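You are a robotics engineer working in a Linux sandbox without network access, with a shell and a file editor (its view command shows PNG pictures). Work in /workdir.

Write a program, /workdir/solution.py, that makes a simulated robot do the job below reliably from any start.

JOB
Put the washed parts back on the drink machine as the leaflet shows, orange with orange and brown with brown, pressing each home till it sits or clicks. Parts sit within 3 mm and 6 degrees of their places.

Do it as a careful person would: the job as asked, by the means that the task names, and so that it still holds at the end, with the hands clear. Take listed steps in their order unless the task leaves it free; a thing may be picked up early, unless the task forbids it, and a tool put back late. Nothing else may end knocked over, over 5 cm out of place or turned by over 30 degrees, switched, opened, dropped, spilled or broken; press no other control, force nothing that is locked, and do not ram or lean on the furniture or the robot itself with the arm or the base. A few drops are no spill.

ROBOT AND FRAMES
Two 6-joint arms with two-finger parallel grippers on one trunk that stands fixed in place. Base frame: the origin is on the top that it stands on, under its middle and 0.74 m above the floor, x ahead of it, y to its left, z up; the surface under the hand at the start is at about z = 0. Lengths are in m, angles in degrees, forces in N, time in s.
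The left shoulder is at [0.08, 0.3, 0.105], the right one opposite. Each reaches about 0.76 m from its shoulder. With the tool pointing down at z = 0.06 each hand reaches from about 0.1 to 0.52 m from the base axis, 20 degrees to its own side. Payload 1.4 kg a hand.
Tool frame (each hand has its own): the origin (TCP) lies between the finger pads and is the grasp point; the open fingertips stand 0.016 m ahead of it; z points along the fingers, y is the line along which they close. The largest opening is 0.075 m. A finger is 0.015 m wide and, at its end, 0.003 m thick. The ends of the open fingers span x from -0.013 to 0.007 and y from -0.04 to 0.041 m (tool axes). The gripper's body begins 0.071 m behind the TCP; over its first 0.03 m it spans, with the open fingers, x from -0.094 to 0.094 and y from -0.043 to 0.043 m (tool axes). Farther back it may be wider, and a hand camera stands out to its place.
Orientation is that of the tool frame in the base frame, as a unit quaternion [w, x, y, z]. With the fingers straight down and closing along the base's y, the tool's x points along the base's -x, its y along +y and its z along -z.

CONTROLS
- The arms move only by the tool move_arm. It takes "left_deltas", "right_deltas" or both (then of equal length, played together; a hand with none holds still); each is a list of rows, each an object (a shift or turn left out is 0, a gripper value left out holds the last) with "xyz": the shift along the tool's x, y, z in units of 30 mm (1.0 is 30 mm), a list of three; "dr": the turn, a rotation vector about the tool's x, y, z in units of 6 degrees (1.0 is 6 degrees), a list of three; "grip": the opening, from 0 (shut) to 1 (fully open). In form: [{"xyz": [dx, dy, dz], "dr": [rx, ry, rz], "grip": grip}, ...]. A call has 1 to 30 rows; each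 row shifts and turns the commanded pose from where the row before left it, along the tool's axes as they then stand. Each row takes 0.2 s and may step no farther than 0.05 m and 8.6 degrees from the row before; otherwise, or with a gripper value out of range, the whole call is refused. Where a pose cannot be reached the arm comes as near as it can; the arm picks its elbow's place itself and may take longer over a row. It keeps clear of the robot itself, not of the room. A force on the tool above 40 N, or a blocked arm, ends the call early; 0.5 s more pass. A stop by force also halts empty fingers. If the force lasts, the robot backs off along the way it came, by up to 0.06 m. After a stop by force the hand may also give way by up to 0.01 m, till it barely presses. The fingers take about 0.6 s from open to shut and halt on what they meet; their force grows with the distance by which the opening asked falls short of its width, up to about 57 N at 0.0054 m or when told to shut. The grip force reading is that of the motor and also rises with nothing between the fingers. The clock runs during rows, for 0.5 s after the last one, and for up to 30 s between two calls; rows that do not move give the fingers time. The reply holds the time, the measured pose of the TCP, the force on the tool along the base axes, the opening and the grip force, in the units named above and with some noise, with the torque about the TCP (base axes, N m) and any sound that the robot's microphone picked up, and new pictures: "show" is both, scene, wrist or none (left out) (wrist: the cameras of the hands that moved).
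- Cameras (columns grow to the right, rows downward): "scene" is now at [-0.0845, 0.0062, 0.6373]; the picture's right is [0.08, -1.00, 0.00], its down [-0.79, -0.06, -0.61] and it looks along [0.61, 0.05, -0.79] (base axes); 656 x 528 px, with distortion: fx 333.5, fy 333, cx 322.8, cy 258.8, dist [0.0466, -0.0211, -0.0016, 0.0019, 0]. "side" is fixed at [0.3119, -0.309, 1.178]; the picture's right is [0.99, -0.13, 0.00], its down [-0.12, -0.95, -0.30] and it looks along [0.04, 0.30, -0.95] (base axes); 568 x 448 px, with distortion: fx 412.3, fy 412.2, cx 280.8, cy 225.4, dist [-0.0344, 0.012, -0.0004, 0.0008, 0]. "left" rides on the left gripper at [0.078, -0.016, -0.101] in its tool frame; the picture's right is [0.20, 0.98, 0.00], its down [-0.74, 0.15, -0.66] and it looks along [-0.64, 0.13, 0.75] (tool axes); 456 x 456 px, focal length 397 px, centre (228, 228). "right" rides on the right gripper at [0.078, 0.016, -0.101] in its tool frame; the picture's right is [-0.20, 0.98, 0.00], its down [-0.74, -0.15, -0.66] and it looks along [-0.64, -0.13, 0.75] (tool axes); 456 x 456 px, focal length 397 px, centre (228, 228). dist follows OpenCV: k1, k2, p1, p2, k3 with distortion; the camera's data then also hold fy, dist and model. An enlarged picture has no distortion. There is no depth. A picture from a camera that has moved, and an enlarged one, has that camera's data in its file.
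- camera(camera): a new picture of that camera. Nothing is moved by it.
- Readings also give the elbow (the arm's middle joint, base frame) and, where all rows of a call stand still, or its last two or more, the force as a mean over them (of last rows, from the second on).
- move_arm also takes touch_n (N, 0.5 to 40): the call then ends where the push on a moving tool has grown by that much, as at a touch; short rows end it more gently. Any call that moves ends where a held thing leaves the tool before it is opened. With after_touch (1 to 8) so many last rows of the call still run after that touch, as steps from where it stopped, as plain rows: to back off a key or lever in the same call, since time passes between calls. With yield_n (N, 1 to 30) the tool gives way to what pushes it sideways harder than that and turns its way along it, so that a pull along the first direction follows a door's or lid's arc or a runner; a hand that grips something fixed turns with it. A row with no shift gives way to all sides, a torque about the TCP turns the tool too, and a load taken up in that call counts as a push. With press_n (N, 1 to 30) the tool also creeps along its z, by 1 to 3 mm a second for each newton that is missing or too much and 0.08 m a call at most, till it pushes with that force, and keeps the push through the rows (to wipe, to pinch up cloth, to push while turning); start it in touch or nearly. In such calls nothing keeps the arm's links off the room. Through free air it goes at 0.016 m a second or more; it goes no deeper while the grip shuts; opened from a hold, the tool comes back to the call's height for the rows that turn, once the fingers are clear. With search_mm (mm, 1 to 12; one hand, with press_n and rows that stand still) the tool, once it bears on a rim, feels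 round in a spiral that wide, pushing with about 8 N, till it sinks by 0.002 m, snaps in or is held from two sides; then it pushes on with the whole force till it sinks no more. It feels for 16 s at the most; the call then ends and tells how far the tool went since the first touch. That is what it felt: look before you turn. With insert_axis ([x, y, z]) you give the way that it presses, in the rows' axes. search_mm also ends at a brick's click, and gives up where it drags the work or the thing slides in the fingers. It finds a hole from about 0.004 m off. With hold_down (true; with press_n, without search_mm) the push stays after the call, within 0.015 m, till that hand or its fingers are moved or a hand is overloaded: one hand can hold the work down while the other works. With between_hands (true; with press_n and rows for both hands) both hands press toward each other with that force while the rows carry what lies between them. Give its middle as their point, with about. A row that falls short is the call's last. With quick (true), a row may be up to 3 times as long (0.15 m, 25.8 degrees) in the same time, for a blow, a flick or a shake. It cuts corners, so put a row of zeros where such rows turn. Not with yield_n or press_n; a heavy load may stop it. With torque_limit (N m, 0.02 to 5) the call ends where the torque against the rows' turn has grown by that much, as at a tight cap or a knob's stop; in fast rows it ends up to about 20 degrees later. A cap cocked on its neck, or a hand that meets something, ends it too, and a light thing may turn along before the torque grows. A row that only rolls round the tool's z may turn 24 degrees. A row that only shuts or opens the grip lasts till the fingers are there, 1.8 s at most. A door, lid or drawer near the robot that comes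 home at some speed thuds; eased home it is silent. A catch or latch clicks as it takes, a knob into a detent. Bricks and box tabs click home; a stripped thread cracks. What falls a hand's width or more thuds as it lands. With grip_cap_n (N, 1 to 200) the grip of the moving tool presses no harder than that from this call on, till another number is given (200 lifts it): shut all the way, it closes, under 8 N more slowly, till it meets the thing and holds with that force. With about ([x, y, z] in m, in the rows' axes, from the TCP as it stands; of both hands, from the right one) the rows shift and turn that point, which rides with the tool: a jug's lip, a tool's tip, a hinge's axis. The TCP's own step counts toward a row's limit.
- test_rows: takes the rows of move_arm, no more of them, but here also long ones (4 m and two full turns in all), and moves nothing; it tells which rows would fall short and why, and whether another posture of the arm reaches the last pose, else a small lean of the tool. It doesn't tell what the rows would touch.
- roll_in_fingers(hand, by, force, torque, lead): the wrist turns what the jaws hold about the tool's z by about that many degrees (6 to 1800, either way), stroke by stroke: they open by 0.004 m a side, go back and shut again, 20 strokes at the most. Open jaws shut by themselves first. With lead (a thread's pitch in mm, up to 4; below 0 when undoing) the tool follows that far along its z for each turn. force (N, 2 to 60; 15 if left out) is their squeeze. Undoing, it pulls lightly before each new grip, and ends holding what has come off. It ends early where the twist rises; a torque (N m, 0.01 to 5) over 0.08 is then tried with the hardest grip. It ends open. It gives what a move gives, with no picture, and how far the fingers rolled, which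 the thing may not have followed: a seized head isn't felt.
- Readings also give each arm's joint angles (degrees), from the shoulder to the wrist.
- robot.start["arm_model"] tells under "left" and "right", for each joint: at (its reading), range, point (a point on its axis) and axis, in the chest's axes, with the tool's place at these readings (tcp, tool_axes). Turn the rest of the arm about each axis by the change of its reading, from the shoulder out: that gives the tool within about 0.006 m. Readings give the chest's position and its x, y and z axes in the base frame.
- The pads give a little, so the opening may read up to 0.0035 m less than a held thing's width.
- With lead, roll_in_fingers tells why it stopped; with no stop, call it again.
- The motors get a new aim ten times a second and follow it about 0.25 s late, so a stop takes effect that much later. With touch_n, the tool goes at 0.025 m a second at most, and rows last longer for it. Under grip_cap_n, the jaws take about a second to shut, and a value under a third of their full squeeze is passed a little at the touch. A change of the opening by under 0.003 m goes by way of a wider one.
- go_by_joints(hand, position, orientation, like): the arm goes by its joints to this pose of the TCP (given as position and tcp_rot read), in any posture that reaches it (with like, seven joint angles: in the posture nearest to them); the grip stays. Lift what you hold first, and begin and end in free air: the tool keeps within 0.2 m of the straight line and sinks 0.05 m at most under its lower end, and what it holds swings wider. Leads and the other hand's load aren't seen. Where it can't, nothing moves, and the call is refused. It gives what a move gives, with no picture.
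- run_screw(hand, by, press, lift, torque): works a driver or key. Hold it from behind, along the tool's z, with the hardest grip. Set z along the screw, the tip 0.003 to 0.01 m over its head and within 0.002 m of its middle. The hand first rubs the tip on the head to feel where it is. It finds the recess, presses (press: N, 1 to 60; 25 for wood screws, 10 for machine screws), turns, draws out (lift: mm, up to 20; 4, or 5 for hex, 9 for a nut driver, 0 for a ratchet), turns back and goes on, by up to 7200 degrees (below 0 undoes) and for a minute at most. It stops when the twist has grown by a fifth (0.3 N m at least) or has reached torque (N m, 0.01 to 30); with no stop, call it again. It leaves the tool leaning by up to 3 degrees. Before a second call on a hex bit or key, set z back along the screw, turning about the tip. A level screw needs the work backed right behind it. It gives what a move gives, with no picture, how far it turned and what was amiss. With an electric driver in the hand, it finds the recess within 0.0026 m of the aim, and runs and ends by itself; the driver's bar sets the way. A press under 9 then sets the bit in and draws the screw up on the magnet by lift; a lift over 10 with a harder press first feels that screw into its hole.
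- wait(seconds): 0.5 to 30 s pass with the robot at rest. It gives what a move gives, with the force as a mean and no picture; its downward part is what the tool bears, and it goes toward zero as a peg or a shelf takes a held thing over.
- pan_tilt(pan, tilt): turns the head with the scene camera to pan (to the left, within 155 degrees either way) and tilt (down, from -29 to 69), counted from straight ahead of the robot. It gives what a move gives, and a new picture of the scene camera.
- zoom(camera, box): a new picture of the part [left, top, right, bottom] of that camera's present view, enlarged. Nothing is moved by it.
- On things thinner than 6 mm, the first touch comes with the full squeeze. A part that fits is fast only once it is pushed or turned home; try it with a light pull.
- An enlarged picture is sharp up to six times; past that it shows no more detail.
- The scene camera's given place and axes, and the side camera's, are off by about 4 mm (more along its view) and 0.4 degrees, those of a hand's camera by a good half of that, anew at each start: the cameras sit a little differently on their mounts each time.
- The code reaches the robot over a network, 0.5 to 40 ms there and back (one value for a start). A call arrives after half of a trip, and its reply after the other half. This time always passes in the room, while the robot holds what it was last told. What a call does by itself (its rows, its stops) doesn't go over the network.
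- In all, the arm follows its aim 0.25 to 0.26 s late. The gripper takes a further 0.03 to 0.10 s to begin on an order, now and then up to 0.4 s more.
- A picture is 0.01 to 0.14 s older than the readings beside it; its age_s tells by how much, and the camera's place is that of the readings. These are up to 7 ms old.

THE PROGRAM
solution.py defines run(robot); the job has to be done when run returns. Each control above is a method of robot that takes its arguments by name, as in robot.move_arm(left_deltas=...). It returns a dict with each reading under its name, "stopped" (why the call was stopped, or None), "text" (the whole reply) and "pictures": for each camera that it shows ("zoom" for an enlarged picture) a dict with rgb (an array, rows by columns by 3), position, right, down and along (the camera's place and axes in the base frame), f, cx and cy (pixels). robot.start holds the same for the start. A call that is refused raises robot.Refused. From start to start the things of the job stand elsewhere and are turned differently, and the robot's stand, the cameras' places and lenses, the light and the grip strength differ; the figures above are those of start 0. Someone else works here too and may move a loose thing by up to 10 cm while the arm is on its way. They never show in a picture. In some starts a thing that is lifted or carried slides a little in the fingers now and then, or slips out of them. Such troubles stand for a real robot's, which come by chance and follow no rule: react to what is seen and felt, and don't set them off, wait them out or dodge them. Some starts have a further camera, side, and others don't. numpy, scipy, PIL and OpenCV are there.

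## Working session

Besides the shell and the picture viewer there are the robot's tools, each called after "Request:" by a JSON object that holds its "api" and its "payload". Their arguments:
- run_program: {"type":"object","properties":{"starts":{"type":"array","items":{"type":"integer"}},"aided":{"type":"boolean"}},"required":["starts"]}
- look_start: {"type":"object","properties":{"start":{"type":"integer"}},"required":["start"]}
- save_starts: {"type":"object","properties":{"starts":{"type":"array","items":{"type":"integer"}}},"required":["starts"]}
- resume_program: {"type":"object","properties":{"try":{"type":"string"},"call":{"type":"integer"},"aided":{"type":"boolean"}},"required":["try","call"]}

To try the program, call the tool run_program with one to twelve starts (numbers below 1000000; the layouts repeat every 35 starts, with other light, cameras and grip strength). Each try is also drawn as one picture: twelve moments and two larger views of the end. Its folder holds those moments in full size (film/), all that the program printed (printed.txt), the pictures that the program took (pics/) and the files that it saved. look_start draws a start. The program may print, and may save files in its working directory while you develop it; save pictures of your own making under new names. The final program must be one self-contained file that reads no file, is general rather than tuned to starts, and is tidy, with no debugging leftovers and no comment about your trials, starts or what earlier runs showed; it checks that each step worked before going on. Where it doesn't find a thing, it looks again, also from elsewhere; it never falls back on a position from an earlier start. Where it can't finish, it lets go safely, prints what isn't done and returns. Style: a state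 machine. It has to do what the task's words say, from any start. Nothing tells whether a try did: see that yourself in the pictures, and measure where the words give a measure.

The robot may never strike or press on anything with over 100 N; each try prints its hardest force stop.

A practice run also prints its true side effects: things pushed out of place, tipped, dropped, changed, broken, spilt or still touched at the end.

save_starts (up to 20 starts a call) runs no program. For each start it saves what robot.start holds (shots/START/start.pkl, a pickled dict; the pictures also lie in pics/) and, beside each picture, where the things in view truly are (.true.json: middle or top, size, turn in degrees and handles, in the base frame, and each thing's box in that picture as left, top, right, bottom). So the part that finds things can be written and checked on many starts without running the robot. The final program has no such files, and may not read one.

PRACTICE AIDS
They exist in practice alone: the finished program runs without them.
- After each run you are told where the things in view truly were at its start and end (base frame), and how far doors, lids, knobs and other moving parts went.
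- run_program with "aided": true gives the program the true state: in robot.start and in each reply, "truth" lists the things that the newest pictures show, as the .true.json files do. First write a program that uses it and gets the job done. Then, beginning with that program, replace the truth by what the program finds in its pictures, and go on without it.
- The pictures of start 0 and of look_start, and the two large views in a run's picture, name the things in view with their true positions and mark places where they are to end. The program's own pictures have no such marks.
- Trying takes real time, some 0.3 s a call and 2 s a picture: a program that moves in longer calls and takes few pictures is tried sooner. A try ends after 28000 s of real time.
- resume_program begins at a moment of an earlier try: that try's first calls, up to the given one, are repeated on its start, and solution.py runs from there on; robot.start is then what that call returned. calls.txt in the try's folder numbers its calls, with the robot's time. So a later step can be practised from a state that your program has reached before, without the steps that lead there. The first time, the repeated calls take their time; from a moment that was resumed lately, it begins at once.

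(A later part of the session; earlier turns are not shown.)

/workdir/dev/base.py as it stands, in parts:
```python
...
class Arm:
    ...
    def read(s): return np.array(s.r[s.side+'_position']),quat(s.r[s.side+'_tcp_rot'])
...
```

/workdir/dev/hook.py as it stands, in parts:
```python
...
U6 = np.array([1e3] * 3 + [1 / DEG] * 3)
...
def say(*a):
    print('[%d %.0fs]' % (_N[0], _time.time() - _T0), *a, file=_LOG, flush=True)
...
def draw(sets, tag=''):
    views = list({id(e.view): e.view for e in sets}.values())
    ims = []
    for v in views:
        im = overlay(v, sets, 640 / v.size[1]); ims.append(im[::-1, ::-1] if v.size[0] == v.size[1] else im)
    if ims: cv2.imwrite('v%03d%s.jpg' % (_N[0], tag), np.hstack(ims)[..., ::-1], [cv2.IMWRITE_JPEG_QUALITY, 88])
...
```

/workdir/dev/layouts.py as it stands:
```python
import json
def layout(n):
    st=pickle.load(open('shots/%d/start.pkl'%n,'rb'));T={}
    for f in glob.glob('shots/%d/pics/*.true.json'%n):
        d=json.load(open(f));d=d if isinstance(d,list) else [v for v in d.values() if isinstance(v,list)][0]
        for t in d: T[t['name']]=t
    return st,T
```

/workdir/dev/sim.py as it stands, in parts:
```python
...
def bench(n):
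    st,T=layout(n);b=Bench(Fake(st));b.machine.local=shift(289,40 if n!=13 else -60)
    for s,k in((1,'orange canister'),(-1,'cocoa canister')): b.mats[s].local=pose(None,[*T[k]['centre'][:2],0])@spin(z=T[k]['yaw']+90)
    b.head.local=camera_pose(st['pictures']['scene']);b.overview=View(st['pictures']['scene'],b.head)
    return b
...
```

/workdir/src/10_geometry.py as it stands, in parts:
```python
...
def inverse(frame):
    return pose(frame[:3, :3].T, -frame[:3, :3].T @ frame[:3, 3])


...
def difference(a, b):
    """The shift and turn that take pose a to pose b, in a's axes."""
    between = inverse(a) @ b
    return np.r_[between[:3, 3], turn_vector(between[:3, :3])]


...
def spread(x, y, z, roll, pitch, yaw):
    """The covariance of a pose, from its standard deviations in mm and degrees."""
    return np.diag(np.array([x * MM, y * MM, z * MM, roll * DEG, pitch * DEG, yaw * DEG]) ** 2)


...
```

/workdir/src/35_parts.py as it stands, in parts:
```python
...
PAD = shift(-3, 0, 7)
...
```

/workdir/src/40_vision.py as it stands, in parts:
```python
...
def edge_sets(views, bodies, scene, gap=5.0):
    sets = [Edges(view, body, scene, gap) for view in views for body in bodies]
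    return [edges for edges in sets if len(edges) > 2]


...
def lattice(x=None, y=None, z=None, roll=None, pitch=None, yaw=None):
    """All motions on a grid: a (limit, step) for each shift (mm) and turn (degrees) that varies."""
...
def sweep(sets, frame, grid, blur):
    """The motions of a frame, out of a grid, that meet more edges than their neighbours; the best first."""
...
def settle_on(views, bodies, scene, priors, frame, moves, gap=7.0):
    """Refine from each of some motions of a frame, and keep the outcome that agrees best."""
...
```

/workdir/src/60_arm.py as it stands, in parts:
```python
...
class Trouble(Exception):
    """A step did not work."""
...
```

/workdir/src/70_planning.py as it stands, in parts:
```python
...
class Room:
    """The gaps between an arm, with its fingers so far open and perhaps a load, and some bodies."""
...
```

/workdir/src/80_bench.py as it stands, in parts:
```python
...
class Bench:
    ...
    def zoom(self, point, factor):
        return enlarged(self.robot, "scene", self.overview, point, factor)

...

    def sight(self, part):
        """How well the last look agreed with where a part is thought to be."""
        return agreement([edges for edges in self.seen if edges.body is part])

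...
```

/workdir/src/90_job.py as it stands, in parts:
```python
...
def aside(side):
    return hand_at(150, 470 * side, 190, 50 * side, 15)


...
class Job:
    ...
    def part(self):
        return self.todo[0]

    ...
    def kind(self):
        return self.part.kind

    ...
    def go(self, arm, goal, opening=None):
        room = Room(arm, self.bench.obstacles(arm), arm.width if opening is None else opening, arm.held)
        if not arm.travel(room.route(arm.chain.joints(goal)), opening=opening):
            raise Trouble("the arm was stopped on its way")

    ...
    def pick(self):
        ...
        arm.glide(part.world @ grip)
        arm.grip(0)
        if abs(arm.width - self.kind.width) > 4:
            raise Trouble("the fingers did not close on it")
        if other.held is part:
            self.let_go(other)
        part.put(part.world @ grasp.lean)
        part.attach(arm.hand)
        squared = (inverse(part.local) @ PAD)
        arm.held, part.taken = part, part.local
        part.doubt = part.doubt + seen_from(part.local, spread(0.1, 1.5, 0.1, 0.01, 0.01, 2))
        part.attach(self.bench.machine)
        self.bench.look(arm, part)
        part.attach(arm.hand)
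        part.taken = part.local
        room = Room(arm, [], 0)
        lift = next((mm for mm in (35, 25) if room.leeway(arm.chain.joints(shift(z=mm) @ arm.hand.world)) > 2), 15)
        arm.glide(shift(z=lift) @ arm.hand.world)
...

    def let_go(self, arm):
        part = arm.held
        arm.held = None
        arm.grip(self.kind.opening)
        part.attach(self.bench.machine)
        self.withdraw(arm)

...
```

```bash
cd /workdir && cat src/50_kinematics.py src/60_arm.py
```

```text
# --------------------------------------------------------------------------
# Kinematics of an arm, and the room that it takes
# --------------------------------------------------------------------------

UPPER_ARM, FOREARM, FOREARM_DROP, WRIST = 264.0, 245.0, 60.0, 74.1
TOOL = shift(44.0, 0, 166.3)
JOINTS = [0, 1, 3, 4, 5, 6]


def turns(axis, angles):
    """Poses that turn about one axis (0, 1 or 2) by each of the angles."""
    result = np.tile(np.eye(4), (*np.shape(angles), 1, 1))
    i, j = (axis + 1) % 3, (axis + 2) % 3
    result[..., i, i] = result[..., j, j] = np.cos(angles)
    result[..., j, i], result[..., i, j] = np.sin(angles), -np.sin(angles)
    return result


class Chain:
    """Joint angles (rad) to poses and back, for one set or many at a time."""

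    def __init__(self, start, name, side):
        model = start["arm_model"][name]
        points = np.array(model["point"]) + start["chest position"]
        self.side = side
        self.base = pose(None, [*points[0, :2], points[1, 2]])
        self.shoulder = np.linalg.norm(points[1, :2] - points[0, :2])
        self.limits = np.array(model["range"])[JOINTS].T * DEG

    def links(self, q):
        """The frames just past each joint, and the tool's."""
        q = np.moveaxis(q, -1, 0)
        frames = [self.base @ turns(2, -self.side * q[0])]
        for offset, axis, angle in ((shift(self.shoulder / MM), 1, q[1]), (shift(z=UPPER_ARM), 1, q[2]),
                                    (shift(-FOREARM_DROP, 0, FOREARM), 1, q[3]),
                                    (shift(z=WRIST), 0, self.side * (np.pi / 2 - q[4])),
                                    (np.eye(4), 2, -self.side * q[5])):
            frames.append(frames[-1] @ offset @ turns(axis, angle))
        return frames + [frames[-1] @ TOOL]

    def tool(self, q):
        return self.links(q)[-1]

    def jacobian(self, q):
        """The tool's motion, in its own axes, for each joint's."""
        tool = self.tool(q)
        return np.array([difference(tool, other) for other in self.tool(q + 1e-5 * np.eye(6))]).T / 1e-5

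    def joints(self, tool):
        """The angles for a pose of the tool; not a number where it is too far."""
        wrist = inverse(self.base) @ tool @ inverse(TOOL)
        azimuth = np.arctan2(wrist[..., 1, 3], wrist[..., 0, 3])
        wrist = turns(2, -azimuth) @ wrist
        pitch = np.arctan2(wrist[..., 0, 2], wrist[..., 2, 2]) % (2 * np.pi)
        out = (wrist[..., 0, 3] - self.shoulder) / MM - WRIST * np.sin(pitch)
        up = wrist[..., 2, 3] / MM - WRIST * np.cos(pitch)
        lower = np.hypot(FOREARM, FOREARM_DROP)
        with np.errstate(invalid="ignore"):
            bend = np.arccos((out ** 2 + up ** 2 - UPPER_ARM ** 2 - lower ** 2) / (2 * UPPER_ARM * lower))
        shoulder = np.arctan2(out, up) - np.arctan2(lower * np.sin(bend), UPPER_ARM + lower * np.cos(bend))
        elbow = bend + np.arctan2(FOREARM_DROP, FOREARM)
        return np.stack([-self.side * azimuth, shoulder, elbow, pitch - shoulder - elbow,
                         np.pi / 2 + self.side * np.arcsin(np.clip(wrist[..., 1, 2], -1, 1)),
                         -self.side * np.arctan2(wrist[..., 1, 0], wrist[..., 1, 1])], -1)

    def leeway(self, q):
        """Degrees left before a joint's end, the stretched elbow or the wrist's dead point."""
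        low, high = self.limits + np.array([[0, 0, 30, 0, 15, 0], [0, 0, -15, 0, -15, 0]]) * DEG
        return np.nan_to_num(np.minimum(q - low, high - q).min(-1) / DEG, nan=-90.0)


def beads(a, b, count):
    """Spheres (x, y, z, radius) in a row, from mm to m."""
    return np.linspace(a, b, count) * MM


def finger_beads(s, opening):
    rows = []
    for x, y, count in (((-12, -31, -68), (0, 0.3, 2.7), 5), ((-12, -31, -68), (3, 7, 25), 6),
                        ((6, 6, 7), (0, 0.3, 2.7), 5), ((6, 6, 7), (3, 7, 25), 6), ((-3, -12, -30), (3, 7, 25), 4)):
        path = np.c_[x, y, (16, -13, -57), np.zeros(3)]
        rows += [beads(path[0], path[1], count), beads(path[1], path[2], count + 1)[1:]]
    rows += [beads((-82, y, -65, 7), (1, y, -65, 7), 7) for y in (6, 19)]
    return (np.vstack(rows) + [0, opening / 2, 0, 0]) * [1, s, 1, 1]


def hand_beads(mount, opening):
    camera = (*carry(mount, [0, 0, -11 * MM]) / MM, 19)
    palm = [(-82, -32), (-82, 32), (-4, 32), (-4, -32)]
    return np.vstack([*(finger_beads(s, opening) for s in SIDES),
                      *(beads((*a, -84, 13), (*b, -84, 13), 6)[1:] for a, b in zip(palm, palm[1:] + palm[:1])),
                      beads((-44, 0, -110, 30), (-44, 0, -180, 30), 4), beads((-80, 0, -108, 20), camera, 2),
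                      beads((-15, 0, -128, 7), (*camera[:3], 7), 9)])


LINK_BEADS = {1: beads((0, 0, 0, 45), (0, 0, UPPER_ARM, 42), 8),
              2: np.vstack([beads((-45, 0, 40, 42), (-FOREARM_DROP, 0, FOREARM, 40), 7)]),
              3: np.vstack([beads((-55, 0, 0, 40), (-55, 0, WRIST, 42), 3)])}


def place_beads(frames, spheres):
    centres = carry_each(frames, spheres[:, :3])
    return np.concatenate([centres, np.broadcast_to(spheres[:, 3:], (*centres.shape[:-1], 1))], -1)


def clearance(spheres, bodies, enough=36 * MM):
    """The least gap (m) between each set of spheres and the bodies, up to what is enough."""
    flat = spheres.reshape(-1, 4)
    gaps = np.full(len(flat), enough)
    reach = flat[:, 3:] + enough
    low, high = (flat[:, :3] - reach).min(0, initial=FAR), (flat[:, :3] + reach).max(0, initial=-FAR)
    for body in bodies:
        place, shape = body.world, body.shape
        if (abs(carry(place, shape.middle) - (low + high) / 2)
                > (abs(place[:3, :3]) @ (shape.high - shape.low) + high - low) / 2).any():
            continue
        local = carry(inverse(place), flat[:, :3])
        near = np.flatnonzero(np.maximum(shape.low - local, local - shape.high).max(1) - flat[:, 3] < gaps)
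        if len(near):
            gaps[near] = np.minimum(gaps[near], shape.distance(local[near]) - flat[near, 3])
    return gaps.reshape(spheres.shape[:-1]).min(-1)




# --------------------------------------------------------------------------
# An arm: where it truly is, and how to bring it to a pose despite its friction
# --------------------------------------------------------------------------

FRICTION = np.array([0.65, 0.6, 0.8, 0.9, 1.0, 0.7]) * DEG
STIFFNESS = np.array([80.0, 80.0, 80.0, 10.0, 10.0, 10.0])


class Trouble(Exception):
    """A step did not work."""


class Offsets:
    """How far the true joint angles lie from the readings: a Gaussian process fed by the hand's pictures."""

    MEMORY = 50

    def __init__(self):
        self.places, self.values, self.noises = np.zeros((0, 6)), np.zeros((0, 6)), np.zeros((0, 6, 6))
        self.inverse, self.weights = np.zeros((0, 0)), np.zeros((0, 6))

    def kernel(self, q, ages):
        far = ((q[..., None, :] - self.places) ** 2).sum(-1) / DEG ** 2 / 2
        apart = abs(ages - np.arange(len(self.places), 0, -1))
        return (9 + np.exp(-far / 50 ** 2) + 0.06 * np.exp(-far / 12 ** 2 - apart / 5)) * DEG ** 2

    def learn(self, q, value, noise):
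        self.places, self.values, self.noises = (
            np.concatenate([old, [new]])[-self.MEMORY:]
            for old, new in ((self.places, q), (self.values, value), (self.noises, noise)))
        self.solve()

    def solve(self):
        among = self.kernel(self.places, np.arange(len(self.places), 0, -1)[:, None])
        self.inverse = np.linalg.inv(np.kron(among, np.eye(6)) + block_diag(*self.noises))
        self.weights = (self.inverse @ self.values.ravel()).reshape(-1, 6)

    def at(self, q):
        return self.kernel(q, 1) @ self.weights

    def doubt(self, q):
        tie = np.kron(self.kernel(q, 0), np.eye(6))
        return 10.06 * DEG ** 2 * np.eye(6) - tie @ self.inverse @ tie.T


class Arm:
    def __init__(self, robot, side):
        self.robot, self.side, self.name = robot, side, NAMES[side]
        self.chain = Chain(robot.start, self.name, side)
        self.offsets = Offsets()
        self.hand = Body("hand", palm_shape())
        self.eye = Frame(None, self.hand)
        self.fingers = [Body("finger", finger_shape(s), parent=self.hand) for s in SIDES]
        self.limbs = {link: Body("arm", Shape(post(45, spheres[[0, -1], 2] / MM + [-40, 40], (spheres[-1, 0] / MM, 0, 0))))
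                      for link, spheres in LINK_BEADS.items()}
        self.held, self.view, self.trim = None, None, np.zeros(6)
        self.note(robot.start)
        self.command, self.adrift = self.chain.tool(self.read), True
        self.eye.local = inverse(self.command) @ camera_pose(robot.start["pictures"][self.name])

    @property
    def bodies(self):
        return [self.hand, *self.fingers, *self.limbs.values()]

    def ghost(self, q):
        """The arm's bodies as they would stand at other angles."""
        frames = self.chain.links(q)
        return [Body("hand", self.hand.shape, frames[-1]),
                *(Body("finger", finger.shape, frames[-1] @ finger.local) for finger in self.fingers),
                *(Body("arm", limb.shape, frames[link]) for link, limb in self.limbs.items())]

    def note(self, reply):
        """Take in new readings; the position is read more finely than the angles."""
        self.reply = reply
        q = np.array(reply[self.name + "_joint angles"])[JOINTS] * DEG
        rest = carry(inverse(self.chain.tool(q)), reply[self.name + "_position"])
        self.read = q + np.linalg.pinv(self.chain.jacobian(q)[:3]) @ rest
        self.width = reply[self.name + "_width"] / MM
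        for s, finger in zip(SIDES, self.fingers):
            finger.local = shift(y=s * self.width / 2)
        self.reckon()

    def reckon(self):
        self.q = self.read + self.offsets.at(self.read)
        frames = self.chain.links(self.q)
        self.hand.local = frames[-1]
        for link, limb in self.limbs.items():
            limb.local = frames[link]

    def doubt(self):
        jacobian = self.chain.jacobian(self.q)
        return jacobian @ self.offsets.doubt(self.read) @ jacobian.T

    def learn(self, covariance):
        """The hand has been put where a picture shows it."""
        back = np.linalg.inv(self.chain.jacobian(self.q))
        noise = back @ (covariance + spread(0.15, 0.15, 0.15, 0.05, 0.05, 0.05)) @ back.T
        self.offsets.learn(self.read, self.chain.joints(self.hand.local) - self.read, noise)
        self.reckon()

    def reading(self, q):
        """What the joints read when they truly stand at q."""
        return q - self.offsets.at(q - self.offsets.at(q))

    def line(self, goal, start=None):
        """True joint angles along the straight way of the hand to a pose."""
        start = self.hand.world if start is None else start
        return self.chain.joints(np.array([blend(start, goal, share) for share in np.linspace(0, 1, 9)]))

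    def paced(self, path, pace):
        """Readings along a path of true angles, a row apart, each led by the friction that it meets."""
        if np.isnan(path).any():
            raise Trouble("the pose is out of reach")
        fine = np.vstack([np.linspace(a, b, int(abs(b - a).max() / DEG) + 2)[1:] for a, b in zip(path, path[1:])])
        fine = self.reading(np.vstack([path[:1], fine]))
        tools = self.chain.tool(fine)
        steps = np.array([difference(a, b) for a, b in zip(tools, tools[1:])])
        cost = np.maximum(np.linalg.norm(steps[:, :3], axis=1) / MM, np.linalg.norm(steps[:, 3:], axis=1) / DEG * 5)
        spent = np.r_[0, np.cumsum(cost + 1e-9)]
        marks = np.linspace(0, spent[-1], int(spent[-1] / pace) + 2)
        rows = np.array([np.interp(marks, spent, joint) for joint in fine.T]).T
        ahead = rows[np.minimum(np.arange(1, len(rows)) + 1, len(rows) - 1)] - rows[np.maximum(np.arange(len(rows) - 1) - 2, 0)]
        return list(rows[1:] + FRICTION * np.tanh(ahead / (0.2 * DEG)))

    def send(self, readings, opening=None, **options):
        """Command a row for each set of readings. Tells whether all of them were carried out."""
        rows, readings = [], np.array(readings)
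        if self.held is not None:
            weight, middle = -self.held.kind.weight * DOWN, carry(self.held.local, self.held.shape.middle)
            readings = readings + [self.yielding(q, weight, middle) for q in readings]
        for tool in self.chain.tool(readings):
            step = difference(self.command, tool)
            count = int(max(np.linalg.norm(step[:3]) / (48 * MM), np.linalg.norm(step[3:]) / (8.4 * DEG))) + 1
            for left in range(count, 0, -1):
                step = difference(self.command, tool) / left
                self.command = self.command @ motion(step)
                rows.append({"xyz": (step[:3] / (30 * MM)).tolist(), "dr": (step[3:] / (6 * DEG)).tolist()})
        if opening is not None:
            rows[0]["grip"] = min(opening / WIDEST, 1.0)
        return all(self.call(rows[first:first + 30], **options) for first in range(0, len(rows), 30))

    def call(self, rows, **options):
        reply = self.robot.move_arm(**{self.name + "_deltas": rows}, **options)
        self.note(reply)
        done = not reply["stopped"] and "out of reach" not in reply["text"]
        if not done or "press_n" in options:
            self.command, self.adrift = self.chain.tool(self.read), True
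        return done

    def anchor(self):
        """Rows add to a command that a stop leaves unknown; a move by joints sets it outright."""
        tool = self.chain.tool(self.read)
        x, y, z, w = Rotation.from_matrix(tool[:3, :3]).as_quat().tolist()
        self.note(self.robot.go_by_joints(hand=self.name, position=tool[:3, 3].tolist(), orientation=[w, x, y, z],
                                          like=self.reply[self.name + "_joint angles"]))
        self.command, self.adrift = tool, False

    def travel(self, path, pace=30, **options):
        if self.adrift:
            self.anchor()
        self.trim = self.trim * np.exp(-np.linalg.norm(path[-1] - self.q) / 0.5)
        rows = self.paced(path, pace)
        return self.send(np.array([*rows, rows[-1], rows[-1], self.reading(path[-1])]) + self.trim, **options)

    def glide(self, goal, pace=12, **options):
        return self.travel(self.line(goal), pace, **options)

    def approach(self, goal, way, points, within=0.8):
        """Come to a pose along a way, over and over, till points of the hand lie on their lines within so many mm."""
        q, back = self.reading(self.chain.joints(np.array([goal, pose(None, -6 * MM * way) @ goal])))
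        side = np.where(q >= back, 1, -1)
        lead, back = 1.2 * FRICTION * side, back - 0.4 * DEG * side
        for gain in (0.9, 0.7, 0.5, 0.5):
            if not self.send(np.array([*[back - lead] * 3, (back + q) / 2 + lead, *[q + lead] * 3, q]) + self.trim):
                return False
            self.trim = np.clip(self.trim + gain * (q - self.read), -1.5 * DEG, 1.5 * DEG)
            miss = (carry(self.hand.world, points) - carry(goal, points)) / MM
            if np.linalg.norm(np.cross(miss, way), axis=1).max() < within and abs(miss @ way).max() < 3 * within:
                break
        return True

    def yielding(self, q, force, point):
        """How far the command has to lead the joints for a force (N, world axes) at a point of the hand."""
        force = self.chain.tool(q)[:3, :3].T @ force
        return self.chain.jacobian(q).T @ np.r_[force, np.cross(point, force)] / STIFFNESS

    def push(self, goal, way, point, force, pace=4, wiggle=0.0):
        """Go straight to a pose and bear on it with a force along a way, circling with another; then ease off."""
        path = self.line(goal)
        rows, q = self.paced(path, pace), self.reading(path[-1])
        lead, across = self.yielding(q, force * way, point), np.linalg.svd(way[None])[2][1:]
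        rows += [q + lead * share for share in (0.3, 0.6, 1, 1, 1)]
        if wiggle:
            angles = np.arange(12) * np.pi / 3
            rows += [q + lead + self.yielding(q, wiggle * across.T @ [np.cos(a), np.sin(a)], point) for a in angles]
        return self.send(np.array([*rows, q + lead]) + self.trim)

    def ease(self):
        """Stop pushing."""
        return self.send([self.read + self.trim] * 2)

    def grip(self, opening):
        self.call([{"grip": min(opening / WIDEST, 1.0)}, {}])

    def picture(self):
        self.view = View(self.robot.camera(camera=self.name)["pictures"][self.name], self.eye)
        return self.view
```

```bash
cd /workdir && cat src/70_planning.py src/85_grasps.py; cat build.py dev/hook.py lg
```

```text
# --------------------------------------------------------------------------
# Planning: postures and ways that keep clear of things
# --------------------------------------------------------------------------

LEVERS = np.array([0.4, 0.4, 0.35, 0.25, 0.2, 0.12])
MARGINS = ((24, 0.15), (18, 0.1), (13, 0.05), (9, 0.02), (7, 0.0))


def outline_beads(shape, count=60):
    """Points that outline a shape, as spheres of no size."""
    points = np.vstack([line[0] for line in shape.lines] + [piece.core() for piece in shape.turned])
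    chosen, far = [], np.full(len(points), FAR)
    for _ in range(count):
        chosen.append(points[far.argmax()])
        far = np.minimum(far, np.linalg.norm(points - chosen[-1], axis=1))
    return np.c_[chosen, np.zeros(count)]


class Room:
    """The gaps between an arm, with its fingers so far open and perhaps a load, and some bodies."""

    def __init__(self, arm, bodies, opening, load=None):
        self.arm, self.bodies = arm, bodies
        self.hand = hand_beads(arm.eye.local, opening * MM)
        self.bulk = self.hand[self.hand[:, 3] > 10 * MM]
        if load is not None:
            spheres = place_beads(load.local, outline_beads(load.shape))
            self.hand, self.bulk = np.vstack([self.hand, spheres]), np.vstack([self.bulk, spheres])

    def leeway(self, q):
        return self.arm.chain.leeway(self.arm.reading(q))

    def gaps(self, q):
        frames = self.arm.chain.links(q)
        spheres = [place_beads(frames[-1], self.hand)] + [place_beads(frames[i], LINK_BEADS[i]) for i in (2, 3)]
        own = carry_each(np.linalg.inv(frames[1]) @ frames[-1], self.bulk[:, :3])
        own[..., 2] -= np.clip(own[..., 2], 0, UPPER_ARM * MM)
        own = (np.linalg.norm(own, axis=-1) - self.bulk[:, 3] - 45 * MM).min(-1)
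        return np.minimum(clearance(np.concatenate(spheres, -2), self.bodies), own)

    def strain(self, poses):
        """How near each pose of the hand comes to a joint's end or to touching; infinite where it gets there."""
        q = self.arm.chain.joints(poses)
        leeway, strain = self.leeway(q), np.full(q.shape[:-1], np.inf)
        able = leeway > 2
        if able.any():
            gaps = self.gaps(q[able]) / MM
            strain[able] = np.where(gaps > 1, 6 / (leeway[able] - 1) + 4 / np.maximum(gaps - 0.5, 0.5), np.inf)
        return strain

    def route(self, goal):
        """A path of joint angles to a posture, clear by a margin that shrinks toward tight ends."""
        if not np.isfinite(goal).all():
            raise Trouble("the pose is out of reach")
        chain, ends = self.arm.chain, np.array([self.arm.q, goal])
        slack, leeway = self.gaps(ends) - 1.5 * MM, min(self.leeway(ends).min() - 1, 4)

        def fits(q):
            near = np.linalg.norm((q[:, None] - ends) * LEVERS, axis=-1)
            wanted = np.minimum((slack + growth * near).min(1), margin * MM)
            return (self.gaps(q) > wanted) & (self.leeway(q) > leeway)

        def passable(a, b):
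            return fits(np.linspace(a, b, int(np.linalg.norm((a - b) * LEVERS) / (9 * MM)) + 3)[1:-1]).all()

        random, nodes = np.random.default_rng(0), np.zeros((0, 6))
        exits = [shift(*np.multiply(way, far)) @ tool for tool in chain.tool(ends) for far in (20, 45, 80, 130, 190)
                 for way in ((0, 0, 1), (-0.5, 0, 0.9), (-1, 0, 0.2), (0, 0.7, 0.7), (0, -0.7, 0.7))]
        for margin, growth in MARGINS:
            if passable(*ends):
                return ends
            fresh = chain.joints(np.vstack([exits, scattered(chain, ends, 700, random)]))
            fresh = fresh[self.leeway(fresh) > leeway]
            nodes = np.vstack([ends, np.unique(np.vstack([nodes[2:], fresh[fits(fresh)][:220]]), axis=0)])
            path = shortest(nodes, passable)
            if path is not None:
                return path
        raise Trouble("no free way was found")


def scattered(chain, ends, count, random):
    """Poses of the hand between two postures, moved some way and mostly up."""
    share = np.clip(random.uniform(-0.3, 1.3, (count, 1)), 0, 1)
    reach = random.uniform(0.015, 0.15, (count, 1))
    steps = (random.normal(size=(count, 6)) * [0.7, 0.7, 0.7, 1.5, 2, 2] + [-0.3, 0, 0.7, 0, -1, 0]) * reach
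    tools = chain.tool(ends[0] + share * (ends[1] - ends[0]))
    tools[:, :3, :3] = Rotation.from_rotvec(steps[:, 3:]).as_matrix() @ tools[:, :3, :3]
    tools[:, :3, 3] += steps[:, :3]
    return tools


def shortest(nodes, passable):
    """A way from the first posture to the second by short steps between the others, with corners cut; or None."""
    lengths = np.linalg.norm((nodes[:, None] - nodes) * LEVERS, axis=-1)
    near = lengths.argsort(1).argsort(1) <= np.where(np.arange(len(nodes)) < 2, 25, 10)[:, None]
    lengths, free = np.where(near | near.T, lengths + 5 * lengths ** 2, 0), set()
    for _ in range(200):
        before = dijkstra(lengths, True, 1, return_predecessors=True)[1]
        if before[0] < 0:
            return None
        way = [0]
        while way[-1] != 1:
            way.append(before[way[-1]])
        for i, j in set(zip(way, way[1:])) - free:
            if passable(nodes[i], nodes[j]):
                free.add((i, j))
            else:
                lengths[i, j] = lengths[j, i] = 0
        if free >= set(zip(way, way[1:])):
            path, kept = nodes[way], [0]
            while kept[-1] < len(path) - 1:
                later = range(len(path) - 1, kept[-1] + 1, -1)
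                kept.append(next((i for i in later if passable(path[kept[-1]], path[i])), kept[-1] + 1))
            return path[kept]
    return None


# --------------------------------------------------------------------------
# Choosing a hand and a grip for a part, and a spot where it can change grips
# --------------------------------------------------------------------------

@dataclass
class Grasp:
    strain: float
    arm: Arm
    grip: np.ndarray            # the hand's pose in the part's frame
    lean: np.ndarray            # how the part leans once it is gripped
    spot: np.ndarray = None     # where it is set down first, if it cannot go straight home


class Planner:
    def __init__(self, bench, part):
        self.bench, self.part, self.kind = bench, part, part.kind
        self.rooms = {side: Room(arm, bench.standing(part), part.kind.opening) for side, arm in bench.arms.items()}
        self.grips = part.kind.alike[:, None] @ part.kind.grips
        pads = (part.kind.grips @ PAD)[:, :2, 3]
        self.lever = np.linalg.norm(pads - part.shape.middle[:2], axis=1) * part.kind.weight * 15

    def lifting(self, side, places, grips):
        """The strain of gripping the part at places and lifting it."""
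        hands = places @ grips
        return self.rooms[side].strain(hands) + self.rooms[side].strain(shift(z=15) @ hands)

    def placing(self, side, grips):
        """The strain of putting the part in."""
        home = self.bench.machine.world @ self.part.home
        return sum(self.rooms[side].strain(home @ station @ grips) for station in (self.kind.before(10), self.kind.rest))

    def grasp(self):
        """The easiest way to take the part home, straight if that is possible."""
        picks, puts, straight = [], [], []
        for side, arm in self.bench.arms.items():
            leans = self.part.world @ self.kind.play[:, None, None]
            pick = self.lifting(side, leans, self.grips) + (np.arange(len(leans)) > 0)[:, None, None] + self.lever
            put = self.placing(side, self.grips).min(0) + (side != self.part.side)
            for i in range(len(put)):
                lean, alike = np.unravel_index(pick[..., i].argmin(), pick.shape[:2])
                picks.append(Grasp(pick[lean, alike, i], arm, self.grips[alike, i], self.kind.play[lean]))
                puts.append(Grasp(put[i] + self.lever[i], arm, self.kind.grips[i], np.eye(4)))
                straight.append(replace(picks[-1], strain=picks[-1].strain + put[i]))
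        best = easiest(straight, 1)
        if not best or best[0].strain > 8:
            best = easiest(best + self.by_way_of_table(easiest(picks, 8), easiest(filter(self.above_table, puts), 6)), 1)
        if not best:
            raise Trouble("no grip reaches it")
        return best[0]

    def above_table(self, grasp):
        spheres = place_beads(grasp.grip, self.rooms[grasp.arm.side].bulk)
        return (spheres[:, 2] - spheres[:, 3]).min() > self.part.shape.low[2] + 3 * MM

    def spots(self):
        """Free places on the table before the machine and the mats."""
        foot = -self.part.shape.low[2] / MM
        places = np.array([shift(x, y, foot) @ spin(z=yaw)
                           for x, y, yaw in product(range(40, 241, 20), range(-360, 361, 30), range(-180, 180, 15))])
        beside = [body for body in self.bench.standing(self.part) if body is not self.bench.table]
        gaps = clearance(place_beads(places, outline_beads(self.part.shape, 24)), beside) / MM
        return places[gaps > 12], 20 / (gaps[gaps > 12] - 5)

    def by_way_of_table(self, picks, puts):
        """Grasps that bring the part to a spot from which one of the other grips takes it home."""
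        if not picks or not puts:
            return []
        spots, tight = self.spots()
        leeways = [np.array([self.rooms[g.arm.side].leeway(g.arm.chain.joints(spots @ g.grip)) for g in grasps])
                   for grasps in (picks, puts)]
        likely = np.argsort(tight + 12 / np.maximum(np.minimum(leeways[0].max(0), leeways[1].max(0)), 0.1))[:300]
        spots, tight = spots[likely], tight[likely]
        first, second = (np.array([g.strain + self.lifting(g.arm.side, spots, g.grip) for g in grasps])
                         for grasps in (picks, puts))
        total = first[:, None] + second + tight + 2
        for i, j, k in zip(*np.unravel_index(np.argsort(total.ravel())[:200], total.shape)):
            if self.kind.stands or self.apart(picks[i], puts[j], spots[k]):
                return [replace(picks[i], strain=total[i, j, k], spot=spots[k])]
        return []

    def apart(self, giver, taker, spot):
        """Whether two hands can hold the part at the same time."""
        ghost = giver.arm.ghost(giver.arm.chain.joints(spot @ giver.grip))
        hands = np.array([spot @ taker.grip, shift(z=35) @ spot @ taker.grip])
        return giver.arm is not taker.arm and (
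            Room(taker.arm, ghost, self.kind.opening).gaps(taker.arm.chain.joints(hands)) > 15 * MM).all()


def easiest(grasps, count):
    return sorted((grasp for grasp in grasps if np.isfinite(grasp.strain)), key=lambda grasp: grasp.strain)[:count]
"""build.py [final] [test.py] [RUN_DIR:CALL]  -> solution.py"""
import sys, glob, pickle, base64, zlib
args = sys.argv[1:]
text = ''.join(open(f).read() for f in sorted(glob.glob('/workdir/src/*.py')))
if 'final' not in args:
    text += open('/workdir/dev/hook.py').read()
    for a in args:
        if ':' in a:
            d, n = a.split(':'); snaps = pickle.load(open(glob.glob('/workdir/runs/%s*/calls.pkl' % d)[0], 'rb'))['snaps']
            text += '\nSNAP = zlib.decompress(base64.b64decode(%r)); _N[0] = %d\n' % (base64.b64encode(zlib.compress(snaps[int(n)])), int(n))
        elif '=' in a: text += '\n' + a + '\n'
        else: text += '\n' + open(a).read()
open('/workdir/solution.py', 'w').write(text)
compile(text, 'solution.py', 'exec'); print(text.count('\n'), 'lines')


# ===================== development harness (not part of the final file) =====================
import pickle, time as _time, traceback, base64, zlib, os
np.set_printoptions(precision=2, suppress=True, linewidth=200)
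U6 = np.array([1e3] * 3 + [1 / DEG] * 3)
_LOG = open('log.txt', 'w'); _CALLS = []; _N = [0]; _SNAPS = {}; _T0 = _time.time(); _PICS = [True]; TAG = ['']
def say(*a):
    print('[%d %.0fs]' % (_N[0], _time.time() - _T0), *a, file=_LOG, flush=True)
def six(T): return difference(np.eye(4), T) * U6
class Proxy:
    def __init__(s, robot): s._r = robot; s.start = robot.start; s.Refused = robot.Refused; _CALLS.append(('start', {}, s._strip(robot.start))); s._truth(robot.start); 'SNAP' in globals() and s._fake()
    def _fake(s): s.start = {**s.start, 'pictures': {h: dict(right=[1, 0, 0], down=[0, 1, 0], along=[0, 0, 1], position=[0, 0, 0]) for h in ('left', 'right')}}
    def _strip(s, r): return {**r, 'pictures': {c: {k: v for k, v in p.items() if k != 'rgb'} for c, p in r.get('pictures', {}).items()}}
    def _truth(s, r): s.last_truth = r.get('truth') or getattr(s, 'last_truth', None)
    def __getattr__(s, name):
        def f(**kw):
            r = getattr(s._r, name)(**kw); _N[0] += 1; _CALLS.append((name, kw, s._strip(r))); s._truth(r); _CALLS[-1][2]['n'] = _N[0]
            for c, pic in r.get('pictures', {}).items(): cv2.imwrite('p%03d%s.png' % (_N[0], c), np.asarray(pic['rgb'])[..., ::-1])
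            h = 'left' if 'left_deltas' in kw else 'right' if 'right_deltas' in kw else kw.get('hand')
            if h:
                known = ('time', 'left_', 'right_', 'chest', 'head', 'left joints', 'right joints')
                extra = [l for l in r['text'].split('\n') if l and not l.startswith(known)]
                say('   .', h[0], len(kw.get(h + '_deltas', [])), {k: v for k, v in kw.items() if 'deltas' not in k} or '', 't', r['time'], 'F', r[h + '_force'], 'w %.1f/%.0f' % (r[h + '_width'] * 1e3, r[h + '_finger_force']), *extra)
            return r
        return f
def overlay(view, sets, k=1):
    im = np.clip(255 * (view.rgb / 255) ** 0.75, 0, 255).astype(np.uint8)
    if k != 1: im = cv2.resize(im, None, fx=k, fy=k, interpolation=cv2.INTER_CUBIC)
    im = np.ascontiguousarray(im)
    for e in sets:
        if e.view is view:
            for (u, v), s in zip((view.pixels(e.local()) + .5) * k - .5, e.agreement()):
                cv2.circle(im, (int(u * 8), int(v * 8)), 7, (0, 255, 0) if s > .4 else (255, 0, 255), -1, cv2.LINE_AA, 3)
    return im
def draw(sets, tag=''):
    views = list({id(e.view): e.view for e in sets}.values())
    ims = []
    for v in views:
        im = overlay(v, sets, 640 / v.size[1]); ims.append(im[::-1, ::-1] if v.size[0] == v.size[1] else im)
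    if ims: cv2.imwrite('v%03d%s.jpg' % (_N[0], tag), np.hstack(ims)[..., ::-1], [cv2.IMWRITE_JPEG_QUALITY, 88])
def per_body(sets):
    d = {}
    for e in sets: d.setdefault(getattr(e.body, 'title', e.body.name).replace('left ', 'L').replace('right ', 'R'), []).append(e.agreement())
    return ' '.join('%s:%.2f/%d' % (k, np.concatenate(v).mean(), sum(map(len, v))) for k, v in d.items())
def frames_of(b): return [b.machine, b.head, *b.mats.values(), *b.parts, *(f for a in b.arms.values() for f in (a.hand, a.eye))]
def plain(o): return {k: v for k, v in vars(o).items() if isinstance(v, (np.ndarray, int, float, str, bool, type(None))) and k not in ('parent', 'held')}
def vplain(v): return None if v is None else plain(v) | {'rgb': None}
def vmake(d, parent):
    if d is None: return None
    v = View.__new__(View); vars(v).update(d); v.parent = parent; return v
JOB = [None]
def snapshot(b, key=None, **more):
    F = frames_of(b); j = JOB[0]
    job = j and dict(v=plain(j), todo=[b.parts.index(p) for p in j.todo], arm=j.arm and j.arm.side, grasp=j.grasp and replace(j.grasp, arm=j.grasp.arm.side).__dict__)
    _SNAPS[key or _N[0]] = pickle.dumps(dict(frames=[(plain(f), F.index(f.parent) if f.parent in F else None) for f in F], bench=plain(b), ov=vplain(b.overview), job=job,
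        arms={s: (plain(a), plain(a.offsets) | {'inverse': None}, F.index(a.held) if a.held else None, vplain(a.view)) for s, a in b.arms.items()}, more=more))
def restore(b, blob, note=True, j=None):
    d = pickle.loads(blob); F = frames_of(b)
    for f, (v, p) in zip(F, d['frames']): vars(f).update({k: x for k, x in v.items() if k != 'home'}); f.parent = None if p is None else F[p]
    vars(b).update(d['bench']); b.overview = vmake(d['ov'], b.head)
    for s, (v, o, h, w) in d['arms'].items(): a = b.arms[s]; vars(a).update(v); vars(a.offsets).update(o); a.view = vmake(w, a.eye); len(a.offsets.places) and a.offsets.solve(); a.held = None if h is None else F[h]; a.note(b.robot.start) if note else (a.reckon(), [setattr(f, 'local', shift(y=k * a.width / 2)) for k, f in zip(SIDES, a.fingers)])
    if j:
        s = d['job']; vars(j).update(s['v']); j.todo = [b.parts[i] for i in s['todo']]; j.arm = s['arm'] and b.arms[s['arm']]; j.grasp = s['grasp'] and Grasp(**{**s['grasp'], 'arm': b.arms[s['grasp']['arm']]})
    return d['more']
def where(b, p): return (difference(b.machine.world @ p.home, p.world) * U6).round(1)
_look = Bench.look
def look(b, arm, subject=None, watcher=None, *a, **k):
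    h0 = arm.hand.world; s0 = None if subject is None else subject.local; t = _time.time(); n0 = _N[0] + 1; snapshot(b, ('pre', n0), side=arm.side, subject=subject and b.parts.index(subject), helped=bool(watcher)); r = _look(b, arm, subject, watcher, *a, **k)
    snapshot(b, ('look', n0), side=arm.side, subject=subject and b.parts.index(subject), eyes=b.eye_seen, tag=TAG[0])
    w = where(b, subject) if subject else None
    say('  look', arm.name[0] + ('+' if watcher else ''), r if not isinstance(r, float) else round(r, 2), 'hand', (difference(h0, arm.hand.world) * U6).round(1),
        *(('subj %.2f' % b.sight(subject), (difference(s0, subject.local) * U6).round(1)) if subject else ()), *(('AT', w) if subject and abs(w[:3]).max() < 160 else ()), '%.1fs' % (_time.time() - t), '\n        ', 'delta', ((arm.q - arm.read) / DEG).round(2), per_body(b.seen))
    if _PICS[0]: draw(b.seen)
    return r
Bench.look = look
_route = Room.route
def route(s, *a, **k):
    t = _time.time(); r = _route(s, *a, **k)
    if _time.time() - t > 1.5: say('  route', len(r), '%.1fs' % (_time.time() - t))
    return r
Room.route = route
def wrap_states():
    import functools
    def wrap(name, f):
        @functools.wraps(f)
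        def g(j, *a):
            JOB[0] = j; TAG[0] = name; snapshot(j.bench, _N[0] or 'zero', state=name) if _N[0] not in _SNAPS else 0
            say('==', name, j.part.title if j.todo else '', *a, *(('grasp', j.grasp.arm.name, '%.1f' % j.grasp.strain, six(j.grasp.grip).round(), j.grasp.spot is not None and six(j.grasp.spot).round()) if name == 'pick' else ()))
            if name == 'plan': dump()
            return f(j, *a)
        return g
    for name in STATES:
        if hasattr(Job, name): setattr(Job, name, wrap(name, getattr(Job, name)))
STATES = 'survey plan pick set_down carry align enter press release shove check finish search recover give_up inspect regrip'.split()
def dump(): pickle.dump(dict(calls=_CALLS, snaps=_SNAPS), open('calls.pkl', 'wb'))
def run(robot):
    try:
        wrap_states(); j = JOB[0] = Job(Proxy(robot)); state = None
        if 'SNAP' in globals(): more = restore(j.bench, SNAP, j=j); state = getattr(j, globals().get('STATE') or more['state'])
        if 'ONLY' in globals(): j.todo = [p for p in j.todo if p.name in ONLY or p.title in ONLY]
        if 'test' in globals(): test(j)
        else: j.run(state)
    except Exception: say(traceback.format_exc()); print(traceback.format_exc()[-300:])
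    finally: dump(); say('END')
#!/bin/bash
# lg RUN [from-pattern]: compact log
f=$(ls -d /workdir/runs/$1*|head -1)/log.txt
grep -v "^         " $f | sed -e 's/delta \[[^]]*\]//' -e 's/  */ /g' -e 's/\[ /[/g' | cut -c1-${W:-170}
```

```bash
cd /workdir && python3 build.py 016:51 "ONLY=['left auger','left chute','left lid']"
```

```text
1807 lines
```

Request:
{"api": "resume_program", "payload": {"try": "016_start5", "call": 51}}

```text
start 5: the program ran to its end; ended at 97 s after 2 calls; force stops 0; side effects: none; picture: runs/017_start5/film.png
truly, at the start (base frame, m): mixing funnel middle [0.222, 0.303, 0.028], turned -89.0 degrees; steam trap middle [0.228, 0.22, 0.016], turned -89.0 degrees; auger middle [0.362, 0.241, 0.023], turned -89.0 degrees; mixing funnel middle [0.289, -0.258, 0.028], turned -83.0 degrees; steam trap middle [0.283, -0.175, 0.016], turned -83.0 degrees; auger middle [0.42, -0.178, 0.023], turned -83.0 degrees; drip pan middle [0.502, 0.307, 0.017], turned -89.0 degrees; drip grille middle [0.57, -0.255, 0.019], turned -83.0 degrees; front panel middle [0.44, -0.135, 0.036], turned 7.0 degrees; outlet nozzle middle [0.221, 0.37, 0.025], turned -89.0 degrees; orange canister middle [0.362, 0.314, 0.048], turned -89.0 degrees; powder chute middle [0.222, 0.443, 0.03], turned -89.0 degrees; canister lid middle [0.366, 0.411, 0.019], turned -89.0 degrees; outlet nozzle middle [0.297, -0.324, 0.025], turned -83.0 degrees; cocoa canister middle [0.429, -0.25, 0.048], turned -83.0 degrees; powder chute middle [0.308, -0.396, 0.03], turned -83.0 degrees
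truly, at the end (base frame, m): mixing funnel middle [0.222, 0.303, 0.028], turned -89.0 degrees; steam trap middle [0.228, 0.22, 0.016], turned -89.0 degrees; auger middle [0.362, 0.241, 0.023], turned -89.0 degrees; mixing funnel middle [0.289, -0.258, 0.028], turned -83.0 degrees; steam trap middle [0.283, -0.175, 0.016], turned -83.0 degrees; auger middle [0.42, -0.178, 0.023], turned -83.0 degrees; drip pan middle [0.502, 0.307, 0.017], turned -89.0 degrees; drip grille middle [0.57, -0.255, 0.019], turned -83.0 degrees; front panel middle [0.44, -0.135, 0.036], turned 7.0 degrees; outlet nozzle middle [0.221, 0.37, 0.025], turned -89.0 degrees; orange canister middle [0.375, 0.09, 0.212], turned -90.0 degrees; powder chute middle [0.274, 0.433, 0.03], turned -89.0 degrees; canister lid middle [0.366, 0.411, 0.019], turned -89.0 degrees; outlet nozzle middle [0.297, -0.324, 0.025], turned -83.0 degrees; cocoa canister middle [0.429, -0.25, 0.048], turned -83.0 degrees; powder chute middle [0.308, -0.396, 0.03], turned -83.0 degrees
 in run
    else: j.run(state)
          ~~~~~^^^^^^^
  File "solution.py", line 1468, in run
    state = state()
  File "solution.py", line 1789, in g
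    return f(j, *a)
  File "solution.py", line 1570, in pick
    raise Trouble("it is not where it was")
<run_path>.Trouble: it is not where it was
```

```bash
cd /workdir && ./lg 017 | head -30; ls runs/017_start5; ./lg 016 | tail -30
```

```text
[51 56s] == check left auger
[51 56s] == plan left chute
[51 56s] == pick left chute grasp left 2.6 [-14. 0. 42. 0. 135. 0.] False
[52 60s] . l 21 t 97.1 F [-1.8, 0.9, 0.3] w 56.5/0
[53 62s] look l 0.46 hand [0.3 7.3 -1.9 0.3 -0.9 -1.2] subj 0.07 [0.6 0.5 0. -0. -0. 0.6] 2.6s 
[53 62s] Traceback (most recent call last):
 File "solution.py", line 1801, in run
 else: j.run(state)
 File "solution.py", line 1468, in run
 state = state()
 File "solution.py", line 1789, in g
 return f(j, *a)
 File "solution.py", line 1570, in pick
 raise Trouble("it is not where it was")
<run_path>.Trouble: it is not where it was

[53 62s] END
calls.pkl
calls.txt
film
film.png
log.txt
p053left.png
pics
printed.txt
solution.py
v053.jpg
[51 119s] route 4 3.2s
[52 123s] . l 22 t 102.3 F [2.9, -0.3, 0.0] w 27.8/0
[53 124s] look l 0.65 hand [0.5 1.6 -0. 0.1 0.1 -0. ] subj 0.62 [-0.4 -0.7 0. 0. -0. -0.7] 1.4s 
[54 125s] . l 6 t 104.9 F [-3.3, 0.8, 0.7] w 27.8/0
[55 126s] . l 2 t 106.0 F [-3.8, 0.9, 0.1] w 14.2/56
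[56 127s] look l 0.69 hand [-0. 0.4 -0.3 0. 0.1 0. ] subj 0.73 [-0.4 0.3 -0.1 -0.1 0. 0.2] 1.2s 
[57 129s] . l 6 t 108.5 F [0.6, -0.8, -2.2] w 14.2/56
[58 131s] look l 0.65 hand [1. 0.5 0.5 -0.2 0. 0.4] subj 0.78 [-0.1 -0. -0.1 -0. 0.1 0. ] AT [-6.8 151.9 -144. 0.4 0.7 0.1] 1.1s 
[58 131s] == carry left auger
[59 133s] . r 9 t 111.4 F [-1.1, 0.4, -3.9] w 0.0/42
[60 136s] look r 0.7 hand [2.5 -1. 1.2 0.2 0.4 0.4] 2.9s 
[60 174s] Traceback (most recent call last):
 File "solution.py", line 1744, in run
 else: j.run(state)
 File "solution.py", line 1428, in run
 state = state()
 File "solution.py", line 1732, in g
 return f(j, *a)
 File "solution.py", line 1570, in carry
 self.go(arm, self.carrying(kind.before(15)))
 ~~~~~~~^^^^^^^^^^^^^^^^^^^^^^^^^^^^^^^^^^^^^
 File "solution.py", line 1461, in go
 if not arm.travel(room.route(arm.chain.joints(goal)), opening=opening):
 File "solution.py", line 1720, in route
 t = _time.time(); r = _route(s, *a, **k)
 File "solution.py", line 1185, in route
 raise Trouble("no free way was found")
<run_path>.Trouble: no free way was found

[60 174s] END
```

View /workdir/runs/017_start5/v053.jpg

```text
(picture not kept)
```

```bash
cd /workdir && cat runs/017_start5/calls.txt | tail -12; cat runs/016_start5/printed.txt | tail -5; cat dev/sim.py dev/replay.py
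```

```text
42 82.2 s move_arm
43 83.6 s move_arm
44 83.6 s camera
45 83.7 s zoom
46 83.7 s zoom
47 89.7 s move_arm
48 91.5 s move_arm
49 91.5 s camera
50 91.6 s zoom
51 91.7 s zoom
52 97.1 s move_arm
53 97.1 s camera
                          ~~~~~~^^^^^^^^^^^^
  File "solution.py", line 1185, in route
    raise Trouble("no free way was found")
<run_path>.Trouble: no free way was found

"""offline bench from saved starts: exec(open('dev/sim.py').read())"""
import sys,glob,pickle,time,json
exec(''.join(open(f).read() for f in sorted(glob.glob('/workdir/src/*.py'))))
exec(open('/workdir/dev/layouts.py').read())
np.set_printoptions(precision=2,suppress=True,linewidth=200)
U6=np.array([1e3]*3+[1/DEG]*3)
def six(T): return difference(np.eye(4),T)*U6
class Fake:
    def __init__(s,start): s.start=start
def bench(n):
    st,T=layout(n);b=Bench(Fake(st));b.machine.local=shift(289,40 if n!=13 else -60)
    for s,k in((1,'orange canister'),(-1,'cocoa canister')): b.mats[s].local=pose(None,[*T[k]['centre'][:2],0])@spin(z=T[k]['yaw']+90)
    b.head.local=camera_pose(st['pictures']['scene']);b.overview=View(st['pictures']['scene'],b.head)
    return b
def put_arm(a,T,width=75):
    a.read=a.chain.joints(T);a.width=width
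    for s,f in zip(SIDES,a.fingers): f.local=shift(y=s*width/2)
    a.reckon()
def render(b,frame,f=397,size=(456,456),centre=None,k=1,flip=False):
    v=View(dict(f=f/k,cx=(centre or size)[0]/(1 if centre else 2)/k,cy=(centre or size)[1]/(1 if centre else 2)/k,rgb=np.zeros((size[1]//k,size[0]//k,3))),frame)
    px=np.stack(np.meshgrid(np.arange(v.size[0]),np.arange(v.size[1])),-1).reshape(-1,2).astype(float)
    d,n,c=trace(b.scene,v.world[:3,3],v.rays(px));c[c[:,0]<0]=(150,120,170)
    im=(c*(0.6+0.3*n[:,2:]+0.15*n[:,1:2])*1.3).clip(0,255).reshape(v.size[1],v.size[0],3).astype(np.uint8)
    return im[::-1,::-1] if flip else im
"""offline access to a run's snapshots: j=job_at('016',60)"""
import os
exec(open('/workdir/dev/sim.py').read())
_cwd=os.getcwd();os.makedirs('/tmp/w',exist_ok=True);os.chdir('/tmp/w');exec(open('/workdir/dev/hook.py').read());os.chdir(_cwd)
_LOG=sys.stdout;_PICS[0]=False
_RUNS={}
def run_data(run):
    if run not in _RUNS:
        d=glob.glob('/workdir/runs/%s*'%run)[0];_RUNS[run]=d,pickle.load(open(d+'/calls.pkl','rb'))
    return _RUNS[run]
def pic_at(run,n):
    d,D=run_data(run);r=next(c[2] for c in D['calls'] if c[2].get('n')==n);(cam,p),=r['pictures'].items()
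    return {**r,'pictures':{cam:{**p,'rgb':cv2.imread('%s/p%03d%s.png'%(d,n,cam))[...,::-1]}}}
class Tape:
    def __init__(s,run,n): s.run,s.n=run,n;s.start={**pickle.load(open('/workdir/shots/0/start.pkl','rb'))}
    def camera(s,**k): s.n+=1;return pic_at(s.run,s.n-1)
    zoom=pan_tilt=camera
def job_at(run,key):
    d,D=run_data(run);n=key if isinstance(key,int) else key[1];j=Job(Tape(run,n));JOB[0]=j;j.more=restore(j.bench,D['snaps'][key],False,j);_N[0]=n;return j
```

```bash
cd /workdir && python3 - <<'E'
import re
p='src/80_bench.py';s=open(p).read()
s=s.replace('''    def sight(self, part):''','''    def search(self, part, views):
        """Put a part that has been moved where the pictures show it best; tells how well they agree."""
        grid = lattice((114, 3), (114, 3), yaw=None if len(part.kind.alike) > 2 else (24, 6))
        moves = sweep(edge_sets(views, [part], [self.table, part], 7), part, grid, 2.5)
        priors = {part: (part.local, spread(200, 200, 2, 0.1, 0.1, 30))}
        score = settle_on(views, [part], self.scene, priors, part, moves[:8], 5)
        self.seen = edge_sets(views, [part], self.scene)
        part.doubt = spread(4, 4, 2, 0.1, 0.1, 4)
        return score

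    def sight(self, part):''')
open(p,'w').write(s)
p='src/90_job.py';s=open(p).read()
s=s.replace('''            raise Trouble("it is not where it was")
''','''            return self.search
''')
s=s.replace('''    def let_go(self, arm):''','''    def search(self):
        self.go(self.arm, aside(self.arm.side))
        if self.bench.search(self.part, [self.bench.zoom(self.part.middle, 3)]) < 0.4:
            raise Trouble("it was not found")
        return self.plan

    def let_go(self, arm):''')
s=s.replace("        squared = (inverse(part.local) @ PAD)\n","")
open(p,'w').write(s)
p='dev/hook.py';s=open(p).read()
s=s.replace('''_route = Room.route''','''_search = Bench.search
def search(b, part, *a, **k):
    t = _time.time(); s0 = part.world; r = _search(b, part, *a, **k); say('  search', part.title, '%.2f' % r, (difference(s0, part.world) * U6).round(1), '%.1fs' % (_time.time() - t)); _PICS[0] and draw(b.seen); return r
Bench.search = search
_route = Room.route''')
open(p,'w').write(s)
E
python3 build.py 016:51 "STATE='plan'" "ONLY=['left auger','left chute','left lid']"
```

```text
1828 lines
```

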